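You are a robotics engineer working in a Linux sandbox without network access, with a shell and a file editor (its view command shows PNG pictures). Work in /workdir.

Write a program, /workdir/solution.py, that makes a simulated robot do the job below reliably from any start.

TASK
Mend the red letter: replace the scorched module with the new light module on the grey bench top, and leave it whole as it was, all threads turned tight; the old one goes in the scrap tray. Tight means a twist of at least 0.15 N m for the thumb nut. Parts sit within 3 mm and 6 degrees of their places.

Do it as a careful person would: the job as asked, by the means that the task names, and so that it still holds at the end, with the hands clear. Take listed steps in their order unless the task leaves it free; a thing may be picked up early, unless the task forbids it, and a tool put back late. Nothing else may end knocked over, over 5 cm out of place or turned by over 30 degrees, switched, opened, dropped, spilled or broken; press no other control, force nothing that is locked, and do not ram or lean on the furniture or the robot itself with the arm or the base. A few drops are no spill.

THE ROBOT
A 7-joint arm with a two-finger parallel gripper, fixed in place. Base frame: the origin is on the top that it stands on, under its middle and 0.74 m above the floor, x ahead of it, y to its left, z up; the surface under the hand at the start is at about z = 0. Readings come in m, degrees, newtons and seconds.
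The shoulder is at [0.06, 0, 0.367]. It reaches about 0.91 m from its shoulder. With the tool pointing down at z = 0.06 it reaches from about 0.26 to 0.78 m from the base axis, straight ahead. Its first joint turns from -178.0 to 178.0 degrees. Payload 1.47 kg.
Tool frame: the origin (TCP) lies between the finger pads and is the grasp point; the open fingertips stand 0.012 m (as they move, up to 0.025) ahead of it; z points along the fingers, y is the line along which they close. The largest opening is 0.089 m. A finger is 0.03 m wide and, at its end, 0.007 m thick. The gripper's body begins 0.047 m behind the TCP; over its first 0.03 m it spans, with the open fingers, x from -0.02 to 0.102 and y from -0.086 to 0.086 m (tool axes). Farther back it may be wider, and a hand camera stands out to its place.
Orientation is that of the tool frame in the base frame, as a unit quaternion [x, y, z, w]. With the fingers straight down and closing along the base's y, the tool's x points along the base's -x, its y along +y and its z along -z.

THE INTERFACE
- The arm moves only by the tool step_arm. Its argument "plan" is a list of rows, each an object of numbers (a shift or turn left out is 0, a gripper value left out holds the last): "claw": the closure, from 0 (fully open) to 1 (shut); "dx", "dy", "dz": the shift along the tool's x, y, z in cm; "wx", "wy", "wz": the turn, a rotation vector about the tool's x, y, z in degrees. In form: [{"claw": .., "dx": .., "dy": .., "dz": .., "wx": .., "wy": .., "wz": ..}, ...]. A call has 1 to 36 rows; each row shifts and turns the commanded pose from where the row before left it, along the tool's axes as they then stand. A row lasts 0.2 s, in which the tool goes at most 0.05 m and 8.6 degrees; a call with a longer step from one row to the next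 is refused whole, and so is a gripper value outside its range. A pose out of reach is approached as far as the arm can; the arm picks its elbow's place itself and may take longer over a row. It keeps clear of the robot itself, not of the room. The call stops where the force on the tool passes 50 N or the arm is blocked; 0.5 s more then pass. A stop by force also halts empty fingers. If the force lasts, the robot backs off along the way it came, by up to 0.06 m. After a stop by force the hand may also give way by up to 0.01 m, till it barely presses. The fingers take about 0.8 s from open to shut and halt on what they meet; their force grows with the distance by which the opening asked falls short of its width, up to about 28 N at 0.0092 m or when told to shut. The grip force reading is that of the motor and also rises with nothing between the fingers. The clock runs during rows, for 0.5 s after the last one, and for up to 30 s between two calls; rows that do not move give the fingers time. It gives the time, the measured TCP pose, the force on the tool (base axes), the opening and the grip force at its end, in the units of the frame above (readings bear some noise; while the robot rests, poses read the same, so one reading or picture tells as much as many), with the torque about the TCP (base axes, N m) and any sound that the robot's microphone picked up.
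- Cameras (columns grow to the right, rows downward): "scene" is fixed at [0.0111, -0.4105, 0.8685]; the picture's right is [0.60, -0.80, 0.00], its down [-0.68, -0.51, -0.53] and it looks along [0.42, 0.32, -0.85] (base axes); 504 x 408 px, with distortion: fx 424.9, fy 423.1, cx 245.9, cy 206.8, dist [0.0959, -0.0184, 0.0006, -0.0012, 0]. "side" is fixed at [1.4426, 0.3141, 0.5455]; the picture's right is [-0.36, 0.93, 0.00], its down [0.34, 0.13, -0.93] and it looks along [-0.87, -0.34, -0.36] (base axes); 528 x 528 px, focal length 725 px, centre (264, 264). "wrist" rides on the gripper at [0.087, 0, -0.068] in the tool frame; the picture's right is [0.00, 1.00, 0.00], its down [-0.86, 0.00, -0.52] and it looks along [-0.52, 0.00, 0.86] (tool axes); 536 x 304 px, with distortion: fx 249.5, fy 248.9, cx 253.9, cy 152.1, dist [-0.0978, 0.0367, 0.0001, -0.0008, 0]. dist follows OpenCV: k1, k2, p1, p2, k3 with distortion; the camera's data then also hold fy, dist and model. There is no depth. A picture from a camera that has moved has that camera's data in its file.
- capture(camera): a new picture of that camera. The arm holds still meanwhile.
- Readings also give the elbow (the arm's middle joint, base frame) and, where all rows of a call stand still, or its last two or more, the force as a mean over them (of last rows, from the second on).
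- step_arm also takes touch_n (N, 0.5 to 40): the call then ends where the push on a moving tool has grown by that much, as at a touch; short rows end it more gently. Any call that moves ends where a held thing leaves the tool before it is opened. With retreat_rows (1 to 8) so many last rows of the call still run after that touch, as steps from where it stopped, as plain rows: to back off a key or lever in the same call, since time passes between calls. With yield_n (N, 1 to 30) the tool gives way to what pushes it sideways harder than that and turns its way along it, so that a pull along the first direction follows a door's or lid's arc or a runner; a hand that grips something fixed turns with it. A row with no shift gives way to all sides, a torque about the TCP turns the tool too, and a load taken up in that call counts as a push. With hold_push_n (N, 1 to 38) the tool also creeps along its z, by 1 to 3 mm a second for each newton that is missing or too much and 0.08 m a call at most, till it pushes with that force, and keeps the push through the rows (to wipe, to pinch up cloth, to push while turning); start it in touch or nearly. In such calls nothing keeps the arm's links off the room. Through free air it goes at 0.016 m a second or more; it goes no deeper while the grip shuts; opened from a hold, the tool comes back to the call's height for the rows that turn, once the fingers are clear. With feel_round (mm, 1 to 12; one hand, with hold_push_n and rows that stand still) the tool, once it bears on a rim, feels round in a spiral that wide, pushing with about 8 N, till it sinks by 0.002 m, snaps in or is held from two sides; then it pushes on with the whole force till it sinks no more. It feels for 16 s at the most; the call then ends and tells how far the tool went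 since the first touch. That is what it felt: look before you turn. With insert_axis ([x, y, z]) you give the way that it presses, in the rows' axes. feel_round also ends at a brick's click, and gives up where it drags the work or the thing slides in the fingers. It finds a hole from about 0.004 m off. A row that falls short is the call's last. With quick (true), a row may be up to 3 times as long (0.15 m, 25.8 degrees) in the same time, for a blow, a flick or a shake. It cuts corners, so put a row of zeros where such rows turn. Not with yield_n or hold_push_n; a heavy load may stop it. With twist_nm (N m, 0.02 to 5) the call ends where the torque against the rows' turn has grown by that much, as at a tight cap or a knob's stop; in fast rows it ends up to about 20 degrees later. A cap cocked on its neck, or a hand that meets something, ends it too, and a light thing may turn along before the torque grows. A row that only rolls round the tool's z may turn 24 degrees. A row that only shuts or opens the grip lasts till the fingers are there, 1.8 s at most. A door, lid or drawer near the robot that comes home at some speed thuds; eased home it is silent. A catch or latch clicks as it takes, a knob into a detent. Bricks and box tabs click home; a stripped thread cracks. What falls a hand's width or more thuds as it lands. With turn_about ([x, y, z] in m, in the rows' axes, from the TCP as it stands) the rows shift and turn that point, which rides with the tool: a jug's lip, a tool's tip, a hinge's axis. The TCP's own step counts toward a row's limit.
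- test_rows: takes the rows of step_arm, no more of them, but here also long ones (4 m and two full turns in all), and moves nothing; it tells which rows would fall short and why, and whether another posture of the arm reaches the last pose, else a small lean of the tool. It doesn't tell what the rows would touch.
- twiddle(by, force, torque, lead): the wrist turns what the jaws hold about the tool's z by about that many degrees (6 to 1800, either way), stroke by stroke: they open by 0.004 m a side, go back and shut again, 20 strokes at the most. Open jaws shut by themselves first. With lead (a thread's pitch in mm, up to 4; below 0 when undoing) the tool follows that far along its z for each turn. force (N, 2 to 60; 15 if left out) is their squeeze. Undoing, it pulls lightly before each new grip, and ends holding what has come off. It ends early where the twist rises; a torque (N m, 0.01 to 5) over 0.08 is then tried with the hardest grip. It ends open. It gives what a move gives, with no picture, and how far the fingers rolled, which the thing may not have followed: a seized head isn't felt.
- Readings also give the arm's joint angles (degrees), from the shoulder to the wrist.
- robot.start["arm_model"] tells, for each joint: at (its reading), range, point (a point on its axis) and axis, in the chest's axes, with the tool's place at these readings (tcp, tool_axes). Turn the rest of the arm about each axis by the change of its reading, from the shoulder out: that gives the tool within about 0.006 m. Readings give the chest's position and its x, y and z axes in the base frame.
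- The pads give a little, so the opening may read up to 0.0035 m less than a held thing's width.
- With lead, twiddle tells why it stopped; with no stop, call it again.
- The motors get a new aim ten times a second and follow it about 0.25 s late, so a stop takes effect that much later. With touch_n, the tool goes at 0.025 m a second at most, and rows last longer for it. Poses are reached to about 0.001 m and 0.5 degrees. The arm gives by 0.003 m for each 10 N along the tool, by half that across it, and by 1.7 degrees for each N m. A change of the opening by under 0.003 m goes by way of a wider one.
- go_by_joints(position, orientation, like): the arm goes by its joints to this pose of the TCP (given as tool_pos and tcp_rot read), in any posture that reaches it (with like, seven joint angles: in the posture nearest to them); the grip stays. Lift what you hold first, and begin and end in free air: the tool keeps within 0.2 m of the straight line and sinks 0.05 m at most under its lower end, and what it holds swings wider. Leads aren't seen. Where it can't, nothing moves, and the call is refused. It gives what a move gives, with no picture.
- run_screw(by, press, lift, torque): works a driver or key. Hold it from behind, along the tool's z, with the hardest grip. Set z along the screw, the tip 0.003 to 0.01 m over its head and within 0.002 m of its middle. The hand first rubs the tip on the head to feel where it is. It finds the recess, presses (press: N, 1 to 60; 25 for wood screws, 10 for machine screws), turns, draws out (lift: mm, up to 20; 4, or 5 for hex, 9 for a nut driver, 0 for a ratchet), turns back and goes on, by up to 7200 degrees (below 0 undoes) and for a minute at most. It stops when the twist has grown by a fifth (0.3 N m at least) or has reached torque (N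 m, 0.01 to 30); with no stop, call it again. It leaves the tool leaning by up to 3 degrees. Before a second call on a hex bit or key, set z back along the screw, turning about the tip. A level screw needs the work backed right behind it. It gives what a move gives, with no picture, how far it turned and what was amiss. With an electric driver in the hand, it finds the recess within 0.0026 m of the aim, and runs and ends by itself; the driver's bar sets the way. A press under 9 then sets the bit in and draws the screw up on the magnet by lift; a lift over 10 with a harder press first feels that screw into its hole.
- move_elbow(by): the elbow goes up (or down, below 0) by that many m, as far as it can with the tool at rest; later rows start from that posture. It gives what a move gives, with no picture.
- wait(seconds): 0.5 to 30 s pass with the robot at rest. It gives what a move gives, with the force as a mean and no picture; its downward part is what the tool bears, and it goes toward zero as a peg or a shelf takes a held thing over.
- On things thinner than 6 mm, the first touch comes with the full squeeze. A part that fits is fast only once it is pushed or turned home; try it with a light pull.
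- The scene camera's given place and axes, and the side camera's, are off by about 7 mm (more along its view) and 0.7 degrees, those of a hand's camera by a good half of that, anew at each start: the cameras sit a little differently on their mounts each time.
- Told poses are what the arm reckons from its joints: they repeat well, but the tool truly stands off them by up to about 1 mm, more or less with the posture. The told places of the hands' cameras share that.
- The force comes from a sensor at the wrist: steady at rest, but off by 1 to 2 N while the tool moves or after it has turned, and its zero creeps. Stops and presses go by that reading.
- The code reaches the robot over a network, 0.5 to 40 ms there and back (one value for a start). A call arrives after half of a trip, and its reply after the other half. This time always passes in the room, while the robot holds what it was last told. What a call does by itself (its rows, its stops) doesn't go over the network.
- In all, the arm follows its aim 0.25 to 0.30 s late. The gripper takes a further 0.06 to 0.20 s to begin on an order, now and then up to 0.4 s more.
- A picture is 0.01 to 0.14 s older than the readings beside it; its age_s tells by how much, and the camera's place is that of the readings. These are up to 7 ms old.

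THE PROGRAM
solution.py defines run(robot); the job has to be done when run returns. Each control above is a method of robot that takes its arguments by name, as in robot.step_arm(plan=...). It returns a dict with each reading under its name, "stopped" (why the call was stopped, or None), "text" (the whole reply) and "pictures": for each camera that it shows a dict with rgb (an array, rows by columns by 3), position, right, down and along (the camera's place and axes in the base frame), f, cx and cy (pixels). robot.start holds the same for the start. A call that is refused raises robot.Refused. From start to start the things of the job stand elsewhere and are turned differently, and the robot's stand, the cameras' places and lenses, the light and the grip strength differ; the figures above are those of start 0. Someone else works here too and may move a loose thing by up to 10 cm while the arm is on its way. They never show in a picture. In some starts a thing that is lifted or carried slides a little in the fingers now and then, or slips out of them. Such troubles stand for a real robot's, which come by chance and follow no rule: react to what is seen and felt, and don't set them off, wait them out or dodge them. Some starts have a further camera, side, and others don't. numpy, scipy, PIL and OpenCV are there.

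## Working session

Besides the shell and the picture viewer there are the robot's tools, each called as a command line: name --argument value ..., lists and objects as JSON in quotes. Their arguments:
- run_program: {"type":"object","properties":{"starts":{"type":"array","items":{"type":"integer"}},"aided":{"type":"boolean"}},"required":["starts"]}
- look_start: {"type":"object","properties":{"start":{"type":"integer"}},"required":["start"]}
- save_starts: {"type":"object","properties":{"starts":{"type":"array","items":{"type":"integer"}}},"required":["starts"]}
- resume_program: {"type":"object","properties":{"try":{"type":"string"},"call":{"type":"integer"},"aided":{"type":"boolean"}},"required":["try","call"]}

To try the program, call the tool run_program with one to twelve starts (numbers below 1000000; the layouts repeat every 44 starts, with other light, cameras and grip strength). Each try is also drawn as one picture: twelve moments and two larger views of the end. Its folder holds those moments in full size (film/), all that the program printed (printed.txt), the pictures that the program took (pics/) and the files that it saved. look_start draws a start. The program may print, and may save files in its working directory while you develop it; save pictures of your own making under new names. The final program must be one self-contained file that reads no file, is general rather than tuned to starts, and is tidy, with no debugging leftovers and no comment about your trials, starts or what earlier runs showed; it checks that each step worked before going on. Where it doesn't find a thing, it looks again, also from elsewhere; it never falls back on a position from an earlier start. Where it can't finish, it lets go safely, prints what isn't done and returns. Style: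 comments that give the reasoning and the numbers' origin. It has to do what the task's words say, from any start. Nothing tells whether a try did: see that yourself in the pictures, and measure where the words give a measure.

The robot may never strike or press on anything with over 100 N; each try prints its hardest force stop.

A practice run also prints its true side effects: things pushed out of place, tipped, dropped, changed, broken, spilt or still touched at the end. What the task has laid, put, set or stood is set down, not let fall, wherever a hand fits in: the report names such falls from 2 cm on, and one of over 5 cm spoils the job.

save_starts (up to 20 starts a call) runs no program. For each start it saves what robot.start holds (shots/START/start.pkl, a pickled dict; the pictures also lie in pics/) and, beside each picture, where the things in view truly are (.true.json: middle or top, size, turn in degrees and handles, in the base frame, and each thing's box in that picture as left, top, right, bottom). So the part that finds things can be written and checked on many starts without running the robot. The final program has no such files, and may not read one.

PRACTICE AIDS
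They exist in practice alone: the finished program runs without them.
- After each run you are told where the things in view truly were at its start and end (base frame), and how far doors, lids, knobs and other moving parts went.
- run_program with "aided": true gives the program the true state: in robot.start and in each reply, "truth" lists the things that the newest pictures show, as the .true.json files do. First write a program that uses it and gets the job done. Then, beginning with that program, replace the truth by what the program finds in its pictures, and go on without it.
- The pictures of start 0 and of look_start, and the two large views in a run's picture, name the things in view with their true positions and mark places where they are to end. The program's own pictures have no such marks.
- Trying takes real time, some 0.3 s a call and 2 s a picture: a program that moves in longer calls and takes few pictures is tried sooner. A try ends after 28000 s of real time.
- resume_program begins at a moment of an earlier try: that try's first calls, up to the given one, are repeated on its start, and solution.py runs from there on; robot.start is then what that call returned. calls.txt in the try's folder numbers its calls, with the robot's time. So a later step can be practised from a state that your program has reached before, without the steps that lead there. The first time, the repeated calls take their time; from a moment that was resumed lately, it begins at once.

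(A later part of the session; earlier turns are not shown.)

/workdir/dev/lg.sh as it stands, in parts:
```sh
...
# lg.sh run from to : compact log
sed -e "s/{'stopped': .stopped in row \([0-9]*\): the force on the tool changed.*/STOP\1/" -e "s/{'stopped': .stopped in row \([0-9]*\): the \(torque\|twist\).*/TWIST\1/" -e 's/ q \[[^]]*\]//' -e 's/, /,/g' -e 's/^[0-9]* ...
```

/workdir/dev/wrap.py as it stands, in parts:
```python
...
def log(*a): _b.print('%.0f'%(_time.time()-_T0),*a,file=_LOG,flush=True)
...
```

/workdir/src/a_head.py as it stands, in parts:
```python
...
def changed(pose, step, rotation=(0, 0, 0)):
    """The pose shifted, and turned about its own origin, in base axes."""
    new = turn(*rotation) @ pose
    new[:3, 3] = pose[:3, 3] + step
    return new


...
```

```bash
                return self.release(base, pose)
            self.arm.move(raised(end, 0.035))
            places = [other for other in places if apart(other.seat, place.seat) > self.thing.part.radius]
        raise Trouble(f"there is no free place for the {self.thing.part.name}")

    def insert(self, pose, mouth, home, spacing):
        """Lower the held thing into a place whose mouth is that high over it; tells whether it went in.

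        The play is no wider than the arm's steps, so where the thing lands on the rim,
        it is lifted and tried a little to the side. Under the height home it is in.
        """
        clear = mouth + 0.003
        self.arm.move(at_height(self.tool_for(pose), self.arm.pose[2, 3]))
        self.arm.feel(raised(self.tool_for(pose), clear), 4, 0.004)
        for offset in spiral(spacing, 16):
            if self.height_over(pose) > clear + 0.004:
                break
            self.arm.move_exactly(raised(shift(*offset) @ self.tool_for(pose), clear))
            for force in (2, 3, 3, 3):
                before = self.height_over(pose)
                self.arm.feel(raised(self.arm.pose, -before - 0.002), force, 0.001 if mouth < 0.01 else 0.002)
                if self.height_over(pose) < home:
                    return True
                # Friction on the studs also stops it, but then it has made headway.
                if self.height_over(pose) > min(before, mouth) - 0.001:
                    break
            self.arm.move(raised(self.arm.pose, clear - self.height_over(pose)), step=0.005)
            self.eyes.confirm(self.check_hold(), self.scene.letter)
        return False

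    def forget(self):
        """The held thing is on its own from here."""
        if self.thing is not None:
            self.thing.hand_to(None)
        self.thing, self.arm.load = None, np.zeros((0, 4))

    def release(self, base, pose):
        """Let go of the thing at that pose on the base, back off, and see that it lies there."""
        thing = self.thing
        self.forget()
        thing.base, thing.pose = base, pose
        self.back_off()
        if not (thing.upright and self.eyes.confirm(self.arm.look(), thing)):
            self.eyes.find_loose(thing)
            thing.hand_to(base)

    def back_off(self):
        self.arm.open_to(self.arm.gap + LEEWAY)
        self.arm.move(self.arm.pose @ shift(z=-HOVER), step=0.015)

    def let_go(self):
        """Give up safely: lower what is held until it rests on something, and leave it there."""
        if self.thing is not None:
            self.arm.feel(at_height(self.arm.pose, 0.02), 3, 0.004)
        self.forget()
        self.back_off()


E
cat > src/i_job.py <<'E'
# ---------------------------------------------------------------- the job

# The nut is bored out over its first 3 mm, so it rides on the stud's end at this height.
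# From there it takes 6 turns of 1 mm pitch to reach the shell.
NUT_LEAD_IN, PITCH = 0.003, 0.001
NUT_FREE = STUD_TOP - NUT_LEAD_IN
THREAD = 360 * (NUT_FREE - SHELL_TOP) / PITCH
# 0.15 N m is asked, and the reading may be off by 0.03. A weak grip may slip before the first figure.
TWISTS = (0.24, 0.21, 0.18)
# Free places on the plaque, clear of the fingers that grip shell and plate.
NUT_RESTS = ((0.065, 0.085), (0.065, 0.025), (0.025, 0.060), (0.025, 0.100))
# The task allows 3 mm and 6 degrees; a little is kept back for the error of measuring.
SEAT_SHIFT, SEAT_TURN = 0.0026, 5
ATTEMPTS = 6


def roll_rows(angle, per_row=ROW_ROLL):
    count = int(np.ceil(abs(angle) / per_row))
    return [{"wz": float(angle / count)} for _ in range(count)]


class Job:
    def __init__(self, robot):
        self.arm, self.scene = Arm(robot), Scene()
        self.eyes = Eyes(self.arm, self.scene)
        self.hand = Hand(self.arm, self.eyes, self.scene)
        self.letter, self.cradle = self.scene.letter, None

    def steps(self):
        scene = self.scene
        return [("find the letter", self.eyes.survey),
                ("take off the first thumb nut", partial(self.take_off_nut, scene.nuts[0])),
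                ("take off the second thumb nut", partial(self.take_off_nut, scene.nuts[1])),
                ("take off the shell", self.take_off_shell),
                ("take off the reflector plate", self.take_off_plate),
                ("put the scorched module in the scrap tray", self.scrap_old_module),
                ("fit the new module", self.fit_new_module),
                ("put back the reflector plate", self.put_back_plate),
                ("put back the shell", self.put_back_shell),
                ("screw the first thumb nut tight", partial(self.put_back_nut, scene.nuts[0], STUDS[0])),
                ("screw the second thumb nut tight", partial(self.put_back_nut, scene.nuts[1], STUDS[1])),
                ("check the finished letter", self.check_letter)]

    # ------------------------------------------------------------ moving a thing, whatever befalls it

    def transfer(self, thing, put):
        """Pick the thing up and call put, until that tells that it lies as it should."""
        for _ in range(ATTEMPTS):
            try:
                if (self.hand.thing is thing or self.fetch(thing)) and put():
                    return
            except Lost:
                self.hand.forget()
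                self.arm.move(at_least(self.arm.pose, 0.17))
                self.eyes.find_loose(thing)
        raise Trouble(f"the {thing.part.name} couldn't be brought to its place")

    def fetch(self, thing):
        """Get the thing into the hand, upright and in its proper grip; tells whether that worked."""
        for _ in range(ATTEMPTS):
            if thing.part is THUMB_NUT and self.on_stud(thing):
                if self.unscrew(thing):
                    return True
                continue
            try:
                if tilt_of(thing.pose) < (2 if thing.part.small else 30):
                    if self.hand.pick(thing, GRIPS[thing.part], TOO_TIGHT / 2 if thing.part.small else TOO_TIGHT):
                        return True
                    continue
            except OutOfReach:
                pass
            if not thing.part.small:
                raise Trouble(f"the {thing.part.name} lies where it can't be gripped")
            scrap = thing.part is SCORCHED_MODULE
            if self.hand.pick(thing, leaning_grips(thing, not scrap)):
                if scrap:
                    return True
                self.stand_in_the_open(thing)
        return False

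    def stand_in_the_open(self, thing):
        """Set the held thing on the bare bench as upright as the hand can lean; it topples the rest of the way."""
        held = min((down(0, 0, 0, 0) @ turn(y=lean) @ thing.seat for lean in LEANS), key=tilt_of)
        spots = self.scene.free_places(thing, [0], 0.06) or self.scene.free_places(thing, [0], 0.03)
        places = [Place(spot.seat @ turn(z=yaw) @ self.resting(thing, held), spot.cost)
                  for spot in spots[:6] for yaw in range(0, 360, 30)]
        self.hand.set_down(None, [place for place in places
                                  if self.hand.fits_in(raised(self.hand.tool_for(place.seat), 0.003), thing, 0.05)])

    @staticmethod
    def resting(thing, pose):
        """The same attitude, with the thing's middle over the origin and its lowest corner on the ground."""
        return shift(*-apply(pose, thing.part.middle)[:2], -apply(pose, thing.part.corners)[:, 2].min()) @ pose

    def seat(self, thing, seats, above, mouth, spacing):
        """Put the held thing into one of its seats on the letter; tells whether it then sits right."""
        seat = self.hand.bring(self.letter, [Place(seat) for seat in seats], above).seat
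        if not self.hand.insert(seat, mouth, 0.002, spacing):
            return False
        self.hand.release(self.letter, self.letter.pose @ seat)
        return self.sits(thing, seat)

    @staticmethod
    def sits(thing, seat):
        step, rotation = change(thing.seat, seat)
        return norm(step) < SEAT_SHIFT and norm(rotation) < SEAT_TURN

    # ------------------------------------------------------------ the thumb nuts

    def on_stud(self, nut):
        seat = inv(self.letter.pose) @ nut.pose
        return (tilt_of(seat) < 45 and seat[2, 3] > SHELL_TOP - 0.003
                and min(apart(seat, shift(*stud)) for stud in STUDS) < 0.004)

    def new_grip(self, angle):
        """Let go of the nut, roll back by that angle and grip it again."""
        self.arm.run_rows([opening(NUT_WIDTH + 0.008), *roll_rows(angle), opening(0)])

    def unscrew(self, nut):
        """Turn a nut off its stud and hold it just above; tells whether it could be gripped.

        The first stroke is a half one: gripped anew across it, the nut is centred both ways.
        """
        nut.pose = flat(*nut.pose[:3, 3], yaw_of(nut.pose))
        grip = self.hand.grasp(nut, UNDOING_GRIPS)
        if grip is None:
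            return False
        angle, to_go = grip.sweep / 2, 360 * (NUT_FREE - nut.pose[2, 3]) / PITCH
        while to_go > -THREAD / 2:
            # The hand rises after the nut, never before it, so that it presses the loose plaque down.
            rise = PITCH * np.clip(to_go, 0, -angle) / 360
            self.arm.run_rows([*roll_rows(angle), {"dz": float(-100 * rise)}])
            nut.pose, to_go = raised(nut.pose, rise), to_go + angle
            if to_go < -120:
                # The letter weighs more than this pull.
                low = self.arm.pose
                if not self.arm.feel(raised(low, 0.006), 3, 0.001):
                    nut.pose = self.arm.pose @ inv(grip.pose)
                    self.hand.take_over(nut)
                    return True
                self.arm.move(low)
            self.new_grip(-angle)
            angle = grip.sweep
        raise Trouble("the thumb nut doesn't come off")

    def screw_down(self, sweep):
        """Turn the held nut down its stud; tells whether it went all the way."""
        angle, turned, early_stops = sweep / 2, 0, 0
        while turned < 2 * THREAD and early_stops < 2:
            sink, first = PITCH * np.clip(THREAD - turned, 0, angle) / 360, yaw_of(self.arm.pose)
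            # A stop comes late, so the last turn is made slowly.
            rows = [{"dz": float(100 * sink)}, *roll_rows(angle, ROW_ROLL if turned < THREAD - 400 else 10)]
            stopped = self.arm.run_rows(rows, twist_nm=0.1)
            if stopped:
                angle = wrap(first - yaw_of(self.arm.pose) - 90) + 90
            self.new_grip(-angle)
            angle, turned = sweep, turned + angle
            if stopped and turned > THREAD - 540:
                return True
            # Stiff so early, it is cocked on the thread and must not be forced.
            early_stops = early_stops + 1 if stopped else 0
        return False

    def tighten(self, sweep):
        angle = min(sweep, 105)
        for twist in TWISTS:
            if self.arm.run_rows(roll_rows(angle, 3), twist_nm=twist):
                return
            self.new_grip(-angle)
        raise Trouble("the fingers slip on the thumb nut before it is tight")

    def take_off_nut(self, nut):
        def put():
            rests = [flat(x, y, PLAQUE_TOP, yaw) for x, y in NUT_RESTS for yaw in range(0, 360, 45)]
            self.hand.set_down(self.letter, [Place(rest) for rest in rests if all(
                apart(self.letter.pose @ rest, other.pose) > 0.05 for other in self.scene.nuts if other is not nut)])
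            return nut.upright

        self.eyes.sight_letter()
        self.transfer(nut, put)

    def put_back_nut(self, nut, stud):
        def put():
            place = self.hand.bring(self.letter, [Place(flat(*stud, NUT_FREE, roll), cost, sweep)
                                                  for roll, sweep, cost in strokes()], 0.025)
            if not self.hand.insert(place.seat, NUT_LEAD_IN, NUT_LEAD_IN / 2, 0.001):
                return False
            down_home = self.screw_down(place.sweep)
            if down_home:
                self.tighten(place.sweep)
            seat = shift(*stud, SHELL_TOP if down_home else NUT_FREE)
            self.hand.release(self.letter, self.letter.pose @ seat)
            return down_home and norm(change(nut.seat, seat)[0]) < SEAT_SHIFT

        self.eyes.sight_letter()
        self.transfer(nut, put)

    # ------------------------------------------------------------ shell, plate and modules

    def take_off_shell(self):
        def put():
            self.hand.set_down(None, places)
            return shell.upright

        shell, yaws = self.scene.shell, range(-180, 180, 30)
        self.eyes.take_overview()
        self.eyes.sight_letter()
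        self.eyes.map_bench()
        # The margin leaves room for the fingers beside the shell and beside the new module.
        places = self.scene.free_places(shell, yaws, 0.04) or self.scene.free_places(shell, yaws, 0.022)
        self.transfer(shell, put)

    def take_off_plate(self):
        def put():
            self.hand.set_down(self.scene.shell, [Place(shift(z=SHELL_HEIGHT))])
            return self.scene.plate.upright

        self.eyes.sight_letter()
        self.transfer(self.scene.plate, put)

    def find_scorched(self):
        view = self.eyes.sight_letter()
        top = lifted(np.vstack([oblong(0.03, 0.014), oblong(0.012, 0.014)]), MODULE_HEIGHT)
        shades = [np.median(view.colours(view.project(apply(module.pose, top)))) for module in self.scene.modules]
        if min(shades) > 0.6 * np.median(shades):
            raise Trouble("no module looks scorched")
        old = self.scene.modules[np.argmin(shades)]
        old.part, self.cradle = SCORCHED_MODULE, old.seat
        return old

    def scrap_old_module(self):
        def put():
            lying = self.resting(old, old.pose)
            self.hand.set_down(tray, [Place(flat(0, 0, TRAY_FLOOR, yaw) @ lying) for yaw in range(0, 360, 30)])
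            return apart(old.pose, tray.pose) < TRAY_WIDTH / 2 - MODULE_LENGTH / 2

        tray = self.scene.tray
        self.eyes.find_on_bench(tray)
        old = self.find_scorched()
        self.transfer(old, put)

    def fit_new_module(self):
        module, seats = self.scene.new_module, [self.cradle, self.cradle @ turn(z=180)]
        self.eyes.find_on_bench(module)
        self.transfer(module, partial(self.seat, module, seats, 0.025, CRADLE_TOP - BOARD_TOP, 0.001))

    def put_back_plate(self):
        plate, mouth = self.scene.plate, STUD_TOP - PLATE_SEAT
        self.eyes.sight_letter()
        self.transfer(plate, partial(self.seat, plate, [shift(z=PLATE_SEAT)], mouth + 0.008, mouth, 0.0015))

    def put_back_shell(self):
        # The studs meet the holes in its top when it is 0.014 over the plaque.
        shell, above = self.scene.shell, STUD_TOP - PLAQUE_TOP + 0.008
        self.eyes.sight_letter()
        self.transfer(shell, partial(self.seat, shell, [shift(z=PLAQUE_TOP)], above, 0.014, 0.0015))

    def check_letter(self):
        view, scene = self.eyes.sight_letter(), self.scene
        seats = [(0, 0, PLAQUE_TOP), *((*stud, SHELL_TOP) for stud in STUDS)]
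        for thing, seat in zip([scene.shell, *scene.nuts], seats):
            if not self.eyes.confirm(view, thing) or norm(thing.seat[:3, 3] - seat) > 0.003:
                raise Trouble(f"a {thing.part.name} isn't seen in its place")


def run(robot):
    job = Job(robot)
    steps = job.steps()
    for done, (_, step) in enumerate(steps):
        try:
            step()
        except (Trouble, robot.Refused) as trouble:
            print(f"Stopped, because {trouble}. Not done: {'; '.join(name for name, _ in steps[done:])}.")
            try:
                job.hand.let_go()
            except (Trouble, robot.Refused) as further:
                print(f"The hand couldn't be drawn back, because {further}.")
            return
    print("The letter is mended.")
E
python - <<'E'
exec(open('/workdir/dev/ed.py').read())
f='src/h_hand.py'
between(f,"    def insert(self","    def forget(",'''    def insert(self, seat, mouth, home, spacing):
        """Lower the held thing into a seat on the letter whose mouth is that high over it; tells whether it is in.

        The play is no wider than the arm's steps, so where the thing lands on the rim,
        it is lifted and tried a little to the side. Under the height home it is in.
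        """
        letter, clear = self.scene.letter, mouth + 0.003
        pose = letter.pose @ seat
        self.arm.move(at_height(self.tool_for(pose), self.arm.pose[2, 3]))
        if self.arm.feel(raised(self.tool_for(pose), clear), 4, 0.004) and self.height_over(pose) > clear + 0.004:
            return False
        for offset in spiral(spacing, 16):
            pose = letter.pose @ seat
            self.arm.move_exactly(raised(shift(*offset) @ self.tool_for(pose), clear))
            for force in (2, 3, 3, 3):
                before = self.height_over(pose)
                self.arm.feel(raised(self.arm.pose, -before - 0.002), force, 0.001 if mouth < 0.01 else 0.002)
                if self.height_over(pose) < home:
                    return True
                # Friction on the studs also stops it, but then it has made headway.
                if self.height_over(pose) > min(before, mouth) - 0.001:
                    break
            self.arm.move(raised(self.arm.pose, clear - self.height_over(pose)), step=0.005)
            self.eyes.confirm(self.check_hold(), letter)
        return False

''')
between(f,"    def bring(self","    def set_down(",'''    def bring(self, base, places, above):
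        """Carry the held thing that far above the best of the places on the base. Gives that place."""
        sure = base is None
        for _ in range(4):
            ends = [self.tool_for(Thing(None, base, place.seat).pose) for place in places]
            place = places[self.arm.go([(visit(end, raised(end, above), place.sweep), place.cost)
                                        for end, place in zip(ends, places)])]
            view = self.check_hold()
            # The base may have been moved while the arm was on its way.
            if sure or self.eyes.confirm(view, base):
                return place
            known = base.pose
            self.eyes.find_again(base)
            sure = apart(base.pose, known) < 0.003
        raise Trouble(f"the {base.part.name} doesn't stay in place")

''')
sub(f,'''        if not (thing.upright and self.eyes.confirm(self.arm.look(), thing)):
            self.eyes.find_loose(thing)''','''        view = self.arm.look()
        if base is not None:
            self.eyes.confirm(view, base)
        if not (thing.upright and self.eyes.confirm(view, thing)):
            self.eyes.find_loose(thing)''')
sub('src/g_eyes.py','''        self.arm.open_to(FULL_GAP)
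        last''','''        if thing.part.small:
            # The close looks go between the fingers; no other thing is held while a small one is sought.
            self.arm.move(at_least(self.arm.pose, TRAVEL_HEIGHT))
            self.arm.open_to(FULL_GAP)
        last''')
sub('src/f_arm.py','''        self.run_rows([opening(gap)])''','''        if abs(gap - self.gap) > 0.002:
            self.run_rows([opening(gap)])''')
open('/workdir/dev/main.py','w').write('''for _c in (Job,Hand,Eyes):
    for _n in [n for n,v in vars(_c).items() if type(v).__name__=='function' and not n.startswith('_') and n not in ('on_stud','height_over','look_down','fits_in','tool_for','steps','new_grip','confirm','back_off','forget','take_over','places_round')]: _trace(_c,_n)
_run=run
def print(*a): log('PRINT',*a); _b.print(*a)
_blobs=blobs
def blobs(v,m,*a):
    r=_blobs(v,m,*a); log('   blobs',m.__name__,*[np.round(x*1e3) for x in r[:6]]); return r
_fp=fallen_pose
def fallen_pose(v,part,point,solids):
    global _Q; _Q=1; r=_fp(v,part,point,solids); _Q=0; log('   fallen',part.name,np.round(point*1e3),ps(r[0]),'tilt %.0f share %.2f'%(tilt_of(r[0]),r[1])); return r
_fl=Eyes.find_loose
def _fl2(s,thing):
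    pickle.dump(([([n for n,v in globals().items() if v is sh][0],p) for sh,p in s.scene.solids(thing)],thing.part.name,thing.pose),open('loose_%04d.pkl'%s.arm.robot.n,'wb'))
    _fl(s,thing); log('   FOUND',thing.part.name,ps(thing.pose),'tilt %.0f'%tilt_of(thing.pose),'mid',apply(thing.pose,thing.part.middle)*1e3); s.arm.robot.tr(thing.part.name.replace('red ',''))
Eyes.find_loose=_fl2
def run(robot):
    try: _run(globals().get('Spy2',Spy)(robot))
    except Exception: log(_tb.format_exc()); _b.print(_tb.format_exc()[-300:])
    log('END')
''')
sub('dev/wrap.py',"p,q=_fit(views,shape,guess,*a,**k); log(","p,q=_fit(views,shape,guess,*a,**k); _Q or log(")
sub('dev/wrap.py',"_fit=fit\n","_fit=fit; _Q=0\n")
sub('dev/wrap.py',"x.part.name+ps(x.pose)","x.part.name+ps(x.pose if x.seat is not None else None)")
E
dev/build.sh; python -c "import solution"; python -m pyflakes solution.py 2>&1 | head
```

```text
1879 solution.py
python3.13: No module named pyflakes
```

run_program --starts '[44,45,46,51,66,67,72,75,87,8,15,42]' --aided true

```text
start 44: the program ran to its end; ended at 279 s after 132 calls; force stops 0; side effects: none; picture: runs/014_start44/film.png
truly, at the start (base frame, m): light module middle [0.039, -0.155, 0.008], turned 50.0 degrees; letter shell middle [0.306, -0.165, 0.03], turned 180.0 degrees; thumb nut middle [0.354, -0.247, 0.057], turned 180.0 degrees; thumb nut middle [0.252, -0.091, 0.057], turned 180.0 degrees; scrap tray top [0.66, -0.089, 0.004], turned -144.0 degrees; leaflet middle [0.363, -0.426, 0.133], turned 180.0 degrees; letter plaque middle [0.307, -0.165, 0.03], turned 180.0 degrees; scrap tray middle [0.66, -0.089, 0.013], turned -144.0 degrees
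truly, at the end (base frame, m): light module middle [0.039, -0.155, 0.008], turned 50.0 degrees; letter shell middle [0.305, -0.166, 0.03], turned -180.0 degrees; thumb nut middle [0.282, -0.226, 0.017], turned 93.0 degrees; thumb nut middle [0.241, -0.192, 0.017], turned -83.0 degrees; scrap tray top [0.66, -0.089, 0.004], turned -144.0 degrees; letter plaque middle [0.307, -0.166, 0.03], turned -180.0 degrees; leaflet middle [0.363, -0.426, 0.133], turned 180.0 degrees
Stopped, because the arm has no room for the move. Not done: take off the shell; take off the reflector plate; put the scorched module in the scrap tray; fit the new module; put back the reflector plate; put back the shell; screw the first thumb nut tight; screw the second thumb nut tight; check the finished letter.

start 45: the program ran to its end; ended at 406 s after 199 calls; force stops 0; side effects: none; picture: runs/014_start45/film.png
truly, at the start (base frame, m): light module middle [0.091, -0.156, 0.008], turned 16.0 degrees; letter shell middle [0.356, -0.115, 0.03], turned 180.0 degrees; thumb nut middle [0.404, -0.197, 0.057], turned 180.0 degrees; thumb nut middle [0.302, -0.041, 0.057], turned 180.0 degrees; scrap tray top [0.632, -0.114, 0.004], turned -174.0 degrees; letter plaque middle [0.357, -0.115, 0.03], turned 180.0 degrees; scrap tray middle [0.632, -0.114, 0.013], turned -174.0 degrees
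truly, at the end (base frame, m): light module middle [0.405, -0.152, 0.021], turned -90.0 degrees; light module middle [0.121, -0.319, 0.008], turned 1.0 degrees; light module middle [0.4, -0.04, 0.021], turned -180.0 degrees; light module middle [0.346, -0.041, 0.021], turned -180.0 degrees; reflector plate middle [0.458, 0.064, 0.042], turned -150.0 degrees; letter shell middle [0.458, 0.065, 0.02], turned -150.0 degrees; thumb nut middle [0.333, -0.173, 0.017], turned 95.0 degrees; thumb nut middle [0.294, -0.139, 0.017], turned 50.0 degrees; scorched module middle [0.632, -0.11, 0.012], turned -82.0 degrees; scrap tray top [0.632, -0.114, 0.004], turned -174.0 degrees; leaflet middle [0.437, -0.374, 0.133], turned -176.0 degrees; letter plaque middle [0.359, -0.114, 0.03], turned -180.0 degrees
Stopped, because the arm was stopped (stopped in row 11: the arm was blocked (hand on something outside); the commanded pose is now the measured one). Not done: fit the new module; put back the reflector plate; put back the shell; screw the first thumb nut tight; screw the second thumb nut tight; check the finished letter.
The hand couldn't be drawn back, because the arm was stopped (stopped in row 4: the arm was blocked (hand on something outside); the commanded pose is now the measured one).

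start 46: the program ran to its end; ended at 170 s after 80 calls; force stops 0; side effects: none; picture: runs/014_start46/film.png
truly, at the start (base frame, m): light module middle [0.302, 0.087, 0.008], turned -16.0 degrees; letter shell middle [0.256, -0.165, 0.03], turned 180.0 degrees; thumb nut middle [0.304, -0.247, 0.057], turned 180.0 degrees; thumb nut middle [0.202, -0.091, 0.057], turned 180.0 degrees; scrap tray top [0.474, -0.17, 0.004], turned 162.0 degrees; scrap tray middle [0.474, -0.17, 0.013], turned 162.0 degrees; letter plaque middle [0.257, -0.165, 0.03], turned 180.0 degrees
truly, at the end (base frame, m): light module middle [0.302, 0.087, 0.008], turned -16.0 degrees; letter shell middle [0.256, -0.165, 0.03], turned -180.0 degrees; thumb nut middle [0.231, -0.224, 0.017], turned 92.0 degrees; thumb nut middle [0.202, -0.091, 0.057], turned -180.0 degrees; scrap tray top [0.474, -0.17, 0.004], turned 162.0 degrees; letter plaque middle [0.257, -0.165, 0.03], turned -180.0 degrees; leaflet middle [0.231, -0.423, 0.133], turned -180.0 degrees; scrap tray middle [0.474, -0.17, 0.013], turned 162.0 degrees
Stopped, because the arm has no room for the move. Not done: take off the second thumb nut; take off the shell; take off the reflector plate; put the scorched module in the scrap tray; fit the new module; put back the reflector plate; put back the shell; screw the first thumb nut tight; screw the second thumb nut tight; check the finished letter.

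start 51: the program ran to its end; ended at 392 s after 193 calls; force stops 0; side effects: none; picture: runs/014_start51/film.png
truly, at the start (base frame, m): light module middle [0.21, 0.091, 0.008], turned -32.0 degrees; letter shell middle [0.315, 0.356, 0.03], turned -90.0 degrees; thumb nut middle [0.397, 0.404, 0.057], turned -90.0 degrees; thumb nut middle [0.241, 0.302, 0.057], turned -90.0 degrees; scrap tray top [0.137, 0.648, 0.004], turned -60.0 degrees; letter plaque middle [0.315, 0.358, 0.03], turned -90.0 degrees; scrap tray middle [0.137, 0.648, 0.013], turned -60.0 degrees; leaflet middle [0.585, 0.283, 0.133], turned -92.0 degrees
truly, at the end (base frame, m): light module middle [0.354, 0.403, 0.021], turned 0.0 degrees; light module middle [0.21, 0.091, 0.008], turned -32.0 degrees; light module middle [0.242, 0.399, 0.021], turned -90.0 degrees; light module middle [0.241, 0.344, 0.021], turned -90.0 degrees; reflector plate middle [0.097, 0.395, 0.042], turned -31.0 degrees; letter shell middle [0.096, 0.395, 0.02], turned -30.0 degrees; thumb nut middle [0.4, 0.289, 0.017], turned 137.0 degrees; thumb nut middle [0.34, 0.291, 0.017], turned -173.0 degrees; scorched module middle [0.14, 0.65, 0.012], turned -149.0 degrees; scrap tray top [0.137, 0.648, 0.004], turned -60.0 degrees; letter plaque middle [0.315, 0.357, 0.03], turned -90.0 degrees; leaflet middle [0.585, 0.283, 0.133], turned -92.0 degrees
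Stopped, because the arm was stopped (stopped in row 10: the arm was blocked (arm near the robot's body); the commanded pose is now the measured one). Not done: fit the new module; put back the reflector plate; put back the shell; screw the first thumb nut tight; screw the second thumb nut tight; check the finished letter.

start 66: the program ran to its end; ended at 187 s after 83 calls; force stops 0; side effects: none; picture: runs/014_start66/film.png
truly, at the start (base frame, m): light module middle [0.089, -0.243, 0.008], turned -24.0 degrees; letter shell middle [0.256, -0.165, 0.03], turned -180.0 degrees; thumb nut middle [0.304, -0.247, 0.057], turned 180.0 degrees; thumb nut middle [0.202, -0.091, 0.057], turned 180.0 degrees; scrap tray top [0.508, -0.138, 0.004], turned -173.0 degrees; scrap tray middle [0.508, -0.138, 0.013], turned -173.0 degrees; letter plaque middle [0.258, -0.165, 0.03], turned -180.0 degrees
truly, at the end (base frame, m): light module middle [0.089, -0.243, 0.008], turned -24.0 degrees; letter shell middle [0.256, -0.165, 0.03], turned -180.0 degrees; thumb nut middle [0.233, -0.264, 0.017], turned 93.0 degrees; thumb nut middle [0.202, -0.091, 0.057], turned -180.0 degrees; scrap tray top [0.508, -0.138, 0.004], turned -173.0 degrees; letter plaque middle [0.258, -0.165, 0.03], turned -180.0 degrees; leaflet middle [0.235, -0.425, 0.133], turned -179.0 degrees; scrap tray middle [0.508, -0.138, 0.013], turned -173.0 degrees
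Stopped, because the arm has no room for the move. Not done: take off the second thumb nut; take off the shell; take off the reflector plate; put the scorched module in the scrap tray; fit the new module; put back the reflector plate; put back the shell; screw the first thumb nut tight; screw the second thumb nut tight; check the finished letter.

start 67: the program ran to its end; ended at 299 s after 142 calls; force stops 0; side effects: none; picture: runs/014_start67/film.png
truly, at the start (base frame, m): light module middle [-0.024, -0.25, 0.008], turned 39.0 degrees; letter shell middle [0.156, -0.265, 0.03], turned -180.0 degrees; thumb nut middle [0.204, -0.347, 0.057], turned 180.0 degrees; thumb nut middle [0.102, -0.191, 0.057], turned 180.0 degrees; scrap tray top [0.368, -0.189, 0.004], turned 142.0 degrees; leaflet middle [0.18, -0.536, 0.133], turned 179.0 degrees; letter plaque middle [0.158, -0.265, 0.03], turned -180.0 degrees
truly, at the end (base frame, m): light module middle [-0.024, -0.25, 0.008], turned 39.0 degrees; letter shell middle [0.156, -0.265, 0.03], turned -180.0 degrees; thumb nut middle [0.132, -0.326, 0.017], turned 97.0 degrees; thumb nut middle [0.091, -0.29, 0.017], turned -26.0 degrees; scrap tray top [0.368, -0.189, 0.004], turned 142.0 degrees; letter plaque middle [0.158, -0.265, 0.03], turned -180.0 degrees; leaflet middle [0.18, -0.536, 0.133], turned 179.0 degrees; scrap tray middle [0.368, -0.189, 0.013], turned 142.0 degrees
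Stopped, because the arm has no room for the move. Not done: take off the shell; take off the reflector plate; put the scorched module in the scrap tray; fit the new module; put back the reflector plate; put back the shell; screw the first thumb nut tight; screw the second thumb nut tight; check the finished letter.

start 72: the program ran to its end; ended at 197 s after 89 calls; force stops 0; side effects: none; picture: runs/014_start72/film.png
truly, at the start (base frame, m): light module middle [0.014, -0.212, 0.008], turned -85.0 degrees; letter shell middle [0.256, -0.115, 0.03], turned 180.0 degrees; thumb nut middle [0.304, -0.197, 0.057], turned 180.0 degrees; thumb nut middle [0.202, -0.041, 0.057], turned 180.0 degrees; scrap tray top [0.629, -0.023, 0.004], turned 171.0 degrees; leaflet middle [0.226, -0.361, 0.133], turned 178.0 degrees; letter plaque middle [0.257, -0.115, 0.03], turned 180.0 degrees
truly, at the end (base frame, m): light module middle [0.014, -0.212, 0.008], turned -85.0 degrees; letter shell middle [0.256, -0.115, 0.03], turned -180.0 degrees; thumb nut middle [0.229, -0.214, 0.017], turned 141.0 degrees; thumb nut middle [0.202, -0.041, 0.057], turned -180.0 degrees; scrap tray top [0.629, -0.023, 0.004], turned 171.0 degrees; letter plaque middle [0.257, -0.115, 0.03], turned -180.0 degrees; leaflet middle [0.226, -0.361, 0.133], turned 178.0 degrees
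Stopped, because the arm was stopped (stopped in row 2: the arm was blocked (arm near the robot's body); the commanded pose is now the measured one). Not done: take off the second thumb nut; take off the shell; take off the reflector plate; put the scorched module in the scrap tray; fit the new module; put back the reflector plate; put back the shell; screw the first thumb nut tight; screw the second thumb nut tight; check the finished letter.

start 75: the program ran to its end; ended at 188 s after 84 calls; force stops 0; side effects: none; picture: runs/014_start75/film.png
truly, at the start (base frame, m): light module middle [0.002, -0.204, 0.008], turned -10.0 degrees; letter shell middle [0.256, -0.165, 0.03], turned 180.0 degrees; thumb nut middle [0.304, -0.247, 0.057], turned 180.0 degrees; thumb nut middle [0.202, -0.091, 0.057], turned 180.0 degrees; scrap tray top [0.547, 0.006, 0.004], turned -151.0 degrees; scrap tray middle [0.547, 0.006, 0.013], turned -151.0 degrees; letter plaque middle [0.257, -0.165, 0.03], turned 180.0 degrees
truly, at the end (base frame, m): light module middle [0.002, -0.204, 0.008], turned -10.0 degrees; letter shell middle [0.256, -0.166, 0.03], turned -180.0 degrees; thumb nut middle [0.23, -0.225, 0.017], turned 92.0 degrees; thumb nut middle [0.201, -0.092, 0.057], turned -180.0 degrees; scrap tray top [0.547, 0.006, 0.004], turned -151.0 degrees; letter plaque middle [0.257, -0.166, 0.03], turned -180.0 degrees; leaflet middle [0.256, -0.412, 0.133], turned 178.0 degrees; scrap tray middle [0.547, 0.006, 0.013], turned -151.0 degrees
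Stopped, because the arm has no room for the move. Not done: take off the second thumb nut; take off the shell; take off the reflector plate; put the scorched module in the scrap tray; fit the new module; put back the reflector plate; put back the shell; screw the first thumb nut tight; screw the second thumb nut tight; check the finished letter.

start 87: the program ran to its end; ended at 427 s after 213 calls; force stops 0; side effects: none; picture: runs/014_start87/film.png
truly, at the start (base frame, m): light module middle [0.042, -0.153, 0.008], turned -179.0 degrees; letter shell middle [0.206, -0.265, 0.03], turned 180.0 degrees; thumb nut middle [0.254, -0.347, 0.057], turned 180.0 degrees; thumb nut middle [0.152, -0.191, 0.057], turned 180.0 degrees; scrap tray top [0.495, -0.298, 0.004], turned 144.0 degrees; leaflet middle [0.251, -0.512, 0.133], turned 177.0 degrees; letter plaque middle [0.207, -0.265, 0.03], turned 180.0 degrees; scrap tray middle [0.495, -0.298, 0.013], turned 144.0 degrees
truly, at the end (base frame, m): light module middle [0.255, -0.303, 0.021], turned -90.0 degrees; light module middle [0.042, -0.154, 0.008], turned -178.0 degrees; light module middle [0.252, -0.191, 0.021], turned 180.0 degrees; light module middle [0.197, -0.191, 0.021], turned -180.0 degrees; reflector plate middle [0.388, -0.085, 0.042], turned 180.0 degrees; letter shell middle [0.387, -0.084, 0.02], turned 180.0 degrees; thumb nut middle [0.183, -0.322, 0.017], turned 92.0 degrees; thumb nut middle [0.144, -0.289, 0.017], turned -23.0 degrees; scorched module middle [0.498, -0.299, 0.012], turned -126.0 degrees; scrap tray top [0.495, -0.298, 0.004], turned 144.0 degrees; letter plaque middle [0.209, -0.265, 0.03], turned -180.0 degrees; leaflet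 middle [0.251, -0.512, 0.133], turned 177.0 degrees
Stopped, because the arm has no room for the move. Not done: fit the new module; put back the reflector plate; put back the shell; screw the first thumb nut tight; screw the second thumb nut tight; check the finished letter.

start 8: the program ran to its end; ended at 759 s after 394 calls; force stops 0; side effects: none; picture: runs/014_start8/film.png
truly, at the start (base frame, m): light module middle [0.255, 0.148, 0.008], turned -89.0 degrees; letter shell middle [0.315, 0.356, 0.03], turned -90.0 degrees; thumb nut middle [0.397, 0.404, 0.057], turned -90.0 degrees; thumb nut middle [0.241, 0.302, 0.057], turned -90.0 degrees; scrap tray top [0.323, 0.564, 0.004], turned -51.0 degrees; letter plaque middle [0.315, 0.358, 0.03], turned -90.0 degrees; leaflet middle [0.597, 0.374, 0.133], turned -89.0 degrees; scrap tray middle [0.323, 0.564, 0.013], turned -51.0 degrees
truly, at the end (base frame, m): light module middle [0.297, 0.401, 0.021], turned -180.0 degrees; letter shell middle [0.316, 0.354, 0.03], turned -90.0 degrees; thumb nut middle [0.396, 0.402, 0.057], turned 164.0 degrees; thumb nut middle [0.241, 0.299, 0.057], turned 166.0 degrees; scorched module middle [0.326, 0.566, 0.012], turned -141.0 degrees; scrap tray top [0.323, 0.564, 0.004], turned -51.0 degrees; letter plaque middle [0.315, 0.355, 0.03], turned -90.0 degrees; scrap tray middle [0.323, 0.564, 0.013], turned -51.0 degrees; leaflet middle [0.597, 0.374, 0.133], turned -89.0 degrees
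Stopped, because a thumb nut isn't seen in its place. Not done: check the finished letter.

start 15: the program ran to its end; ended at 808 s after 407 calls; force stops 0; side effects: none; picture: runs/014_start15/film.png
truly, at the start (base frame, m): light module middle [0.346, -0.13, 0.008], turned -143.0 degrees; letter shell middle [0.474, 0.029, 0.03], turned -135.0 degrees; thumb nut middle [0.566, 0.005, 0.057], turned -135.0 degrees; thumb nut middle [0.384, 0.043, 0.057], turned -135.0 degrees; scrap tray top [0.623, 0.333, 0.004], turned -111.0 degrees; leaflet middle [0.626, -0.188, 0.133], turned -136.0 degrees; letter plaque middle [0.476, 0.03, 0.03], turned -135.0 degrees
truly, at the end (base frame, m): light module middle [0.495, 0.075, 0.021], turned 135.0 degrees; letter shell middle [0.473, 0.028, 0.03], turned -134.0 degrees; thumb nut middle [0.566, 0.005, 0.057], turned 120.0 degrees; thumb nut middle [0.383, 0.041, 0.057], turned -173.0 degrees; scorched module middle [0.624, 0.332, 0.012], turned -5.0 degrees; scrap tray top [0.623, 0.333, 0.004], turned -111.0 degrees; letter plaque middle [0.475, 0.029, 0.03], turned -134.0 degrees; leaflet middle [0.626, -0.188, 0.133], turned -136.0 degrees; scrap tray middle [0.623, 0.333, 0.013], turned -111.0 degrees
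The letter is mended.

start 42: the program ran to its end; ended at 406 s after 191 calls; force stops 0; side effects: none; picture: runs/014_start42/film.png
truly, at the start (base frame, m): light module middle [0.338, -0.077, 0.008], turned -11.0 degrees; letter shell middle [0.306, -0.265, 0.03], turned 180.0 degrees; thumb nut middle [0.354, -0.347, 0.057], turned 180.0 degrees; thumb nut middle [0.252, -0.191, 0.057], turned 180.0 degrees; scrap tray top [0.505, -0.094, 0.004], turned -157.0 degrees; letter plaque middle [0.307, -0.265, 0.03], turned 180.0 degrees; leaflet middle [0.282, -0.526, 0.133], turned 179.0 degrees; scrap tray middle [0.505, -0.094, 0.013], turned -157.0 degrees
truly, at the end (base frame, m): light module middle [0.355, -0.305, 0.021], turned -90.0 degrees; light module middle [0.338, -0.077, 0.008], turned -11.0 degrees; light module middle [0.351, -0.193, 0.021], turned 180.0 degrees; light module middle [0.296, -0.193, 0.021], turned -180.0 degrees; reflector plate middle [0.317, -0.343, 0.055], turned 177.0 degrees; letter shell middle [0.548, -0.327, 0.02], turned -180.0 degrees; thumb nut middle [0.283, -0.328, 0.017], turned 90.0 degrees; thumb nut middle [0.243, -0.294, 0.017], turned 1.0 degrees; scorched module middle [0.355, -0.249, 0.021], turned -90.0 degrees; scrap tray top [0.505, -0.094, 0.004], turned -157.0 degrees; letter plaque middle [0.309, -0.267, 0.03], turned -180.0 degrees; leaflet middle [0.282, -0.526, 0.133], turned 179.0 degrees; scrap tray middle [0.505, -0.094, 0.013], turned -157.0 degrees
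Stopped, because the red shell is no longer found. Not done: take off the reflector plate; put the scorched module in the scrap tray; fit the new module; put back the reflector plate; put back the shell; screw the first thumb nut tight; screw the second thumb nut tight; check the finished letter.
```

```bash
cd /workdir; cat > dev/lq.sh <<'E'
#!/bin/bash
# lq.sh run n : last n lines, with joints, without forces
sed -e "s/{'stopped': .stopped in row \([0-9]*\): the force on the tool changed.*/STOP\1/" -e 's/ F \[[^]]*\] T \[[^]]*\]//' -e 's/, /,/g' -e 's/^[0-9]* //' -e 's/  */ /g' -e 's/; the commanded.*//' runs/$1/log.txt | grep -v "cap wrist\|^ File\|^ *[~^]\|PRINT\|^END\|^ fit\|^ search" | awk -v a="${3:-0}" -v b="${4:-9999}" '/^#[0-9]+/{n=substr($1,2)+0} n>=a && n<=b' | tail -n $2 | cut -c1-230
E
chmod +x dev/lq.sh; for s in 46 72 51; do echo == $s; dev/lq.sh 014_start$s 19; done
```

```text
== 46
#71 step n=7 t160 (255.1 -163.2 169.9 y150.6 t0.2) g37.3/0 q [17,-53,-68,166,-60,58,-148] 
>> transfer thumb nut(201.7 -90.4 50.0 y179.9 t0.0)
>> fetch thumb nut(201.7 -90.4 50.0 y179.9 t0.0)
>> unscrew thumb nut(201.7 -90.4 50.0 y179.9 t0.0)
>> grasp thumb nut(201.7 -90.4 50.0 y179.9 t0.0)
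 plan_rows n36 cost 31.98 worst 30.10 opt 6 0.2s
 plan_joints cost 4.39 worst 1.91 opt 0 h 0.17 [-113. 18. 92. 147. 150. -38. 3.] 0.4s
 plan_joints cost 2.35 worst 0.62 opt 3 h 0.32 [-120. 50. 123. 138. 139. -79. -4.] 0.6s
#73 step n=11 t164 (255.0 -163.0 320.8 y150.6 t0.4) g37.3/0 q [16,-64,-41,152,-36,85,-153] 
REFUSED go_by_joints it found no way there; nothing moved
 plan_joints cost 2.35 worst 0.62 opt 3 h 0.22 [-116. 47. 109. 148. 129. -63. 0.] 0.6s
#74 step n=4 t166 (255.0 -163.0 320.7 y150.6 t0.4) g37.3/0 q [16,-64,-41,152,-36,85,-153] 
REFUSED go_by_joints it found no way there; nothing moved
 plan_joints cost 2.35 worst 0.62 opt 3 h 0.27 [-119. 49. 117. 144. 135. -71. -2.] 0.6s
#75 step n=4 t168 (255.0 -163.0 320.7 y150.6 t0.4) g37.3/0 q [16,-64,-41,152,-36,85,-153] 
REFUSED go_by_joints it found no way there; nothing moved
>> let_go
#76 step n=1 t169 (255.0 -163.0 320.7 y150.6 t0.4) g51.1/0 q [16,-64,-41,152,-36,85,-153] 
#77 step n=5 t170 (255.1 -163.0 360.5 y150.6 t0.4) g51.1/0 q [17,-63,-37,146,-33,90,-153] 
== 72
>> fetch thumb nut(201.5 -40.3 50.0 y179.5 t0.0)
>> unscrew thumb nut(201.5 -40.3 50.0 y179.5 t0.0)
>> grasp thumb nut(201.5 -40.3 50.0 y179.5 t0.0)
 plan_rows n36 cost 32.20 worst 30.38 opt 12 0.2s
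 plan_joints cost 8.99 worst 3.86 opt 4 h 0.17 [-95. 12. 87. 146. 160. -36. -21.] 0.4s
 plan_joints cost 7.96 worst 3.90 opt 4 h 0.32 [-129. 27. 131. 135. 158. -65. -15.] 0.6s
#79 step n=11 t180 (267.6 -122.2 319.8 y150.5 t0.5) g36.8/0 q [-140,80,135,152,-45,99,-130] 
REFUSED go_by_joints it found no way there; nothing moved
 plan_joints cost 8.33 worst 3.89 opt 4 h 0.22 [-120. 17. 114. 143. 158. -46. -19.] 0.5s
#80 step n=4 t182 (267.6 -122.2 319.7 y150.5 t0.5) g36.8/0 q [-140,80,135,152,-45,99,-130] 
REFUSED go_by_joints it found no way there; nothing moved
 plan_joints cost 8.15 worst 3.90 opt 4 h 0.27 [-127. 23. 125. 140. 157. -56. -16.] 0.5s
#81 step n=4 t184 (267.6 -122.2 319.7 y150.5 t0.5) g36.8/0 q [-140,80,135,152,-45,99,-130] 
#82 go_b t190 (290.5 -66.0 270.2 y-150.7 t0.1) g36.8/0 q [-122,26,122,140,154,-58,-11] 
#83 step n=13 t193 (201.9 -40.4 117.6 y-150.6 t0.1) g36.8/0 q [-140,5,129,164,168,-20,-28] 
#85 step n=3 t194 (202.3 -40.3 116.8 y-150.6 t0.1) g36.8/0 q [-139,5,128,164,168,-19,-29] {'stopped': "stopped in row 2: the arm was blocked (arm near the robot's body)
>> let_go
#86 step n=1 t195 (202.3 -40.2 116.8 y-150.6 t0.1) g50.8/0 q [-138,5,128,164,168,-19,-29] {'stops so far': 1}
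#87 step n=5 t197 (202.0 -40.3 156.5 y-150.6 t0.0) g50.8/0 q [-142,19,139,165,156,-32,-11] {'stops so far': 1}
== 51
>> bench_views
 plan_rows n24 cost 0.65 worst 0.00 opt 1 0.2s
#185 step n=18 t376 (308.4 146.9 150.3 y30.5 t0.1) g32.0/0 q [38,-13,-9,165,-4,28,3] 
>> transfer light module(211.1 90.5 -0.0 y148.0 t0.0)
>> fetch light module(211.1 90.5 -0.0 y148.0 t0.0)
>> pick light module(211.1 90.5 -0.0 y148.0 t0.0)
>> grasp light module(211.1 90.5 -0.0 y148.0 t0.0)
 plan_rows n2 cost 37.29 worst 32.70 opt 0 0.0s
 plan_joints cost 5.54 worst 3.25 opt 1 h 0.17 [-50. 21. 94. 148. 145. -39. -75.] 0.1s
 plan_joints cost 3.28 worst 1.63 opt 1 h 0.32 [-55. 52. 123. 138. 138. -80. -57.] 0.1s
#187 step n=12 t379 (308.2 146.5 320.2 y30.6 t0.1) g32.0/0 q [39,-37,-8,150,-5,67,5] 
REFUSED go_by_joints it found no way there; nothing moved
 plan_joints cost 3.19 worst 1.52 opt 1 h 0.22 [-52. 48. 109. 149. 128. -64. -53.] 0.1s
#188 step n=4 t381 (308.1 146.4 320.0 y30.6 t0.2) g32.0/0 q [39,-37,-8,150,-5,67,5] 
#189 go_b t386 (265.7 123.6 219.6 y-32.0 t0.0) g32.0/0 q [-52,49,109,149,128,-64,-53] 
#190 step n=12 t389 (214.6 92.2 112.5 y-32.0 t0.1) g32.0/0 q [-42,13,86,161,145,-22,-71] {'stopped': "stopped in row 10: the arm was blocked (arm near the robot's body)
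>> let_go
#191 step n=1 t390 (214.6 92.1 112.4 y-32.0 t0.1) g46.1/0 q [-42,13,86,161,145,-22,-71] {'stops so far': 1}
#192 step n=5 t392 (215.0 92.6 152.9 y-32.0 t0.1) g46.1/0 q [-72,18,116,160,148,-33,-75] {'stops so far': 1}
```

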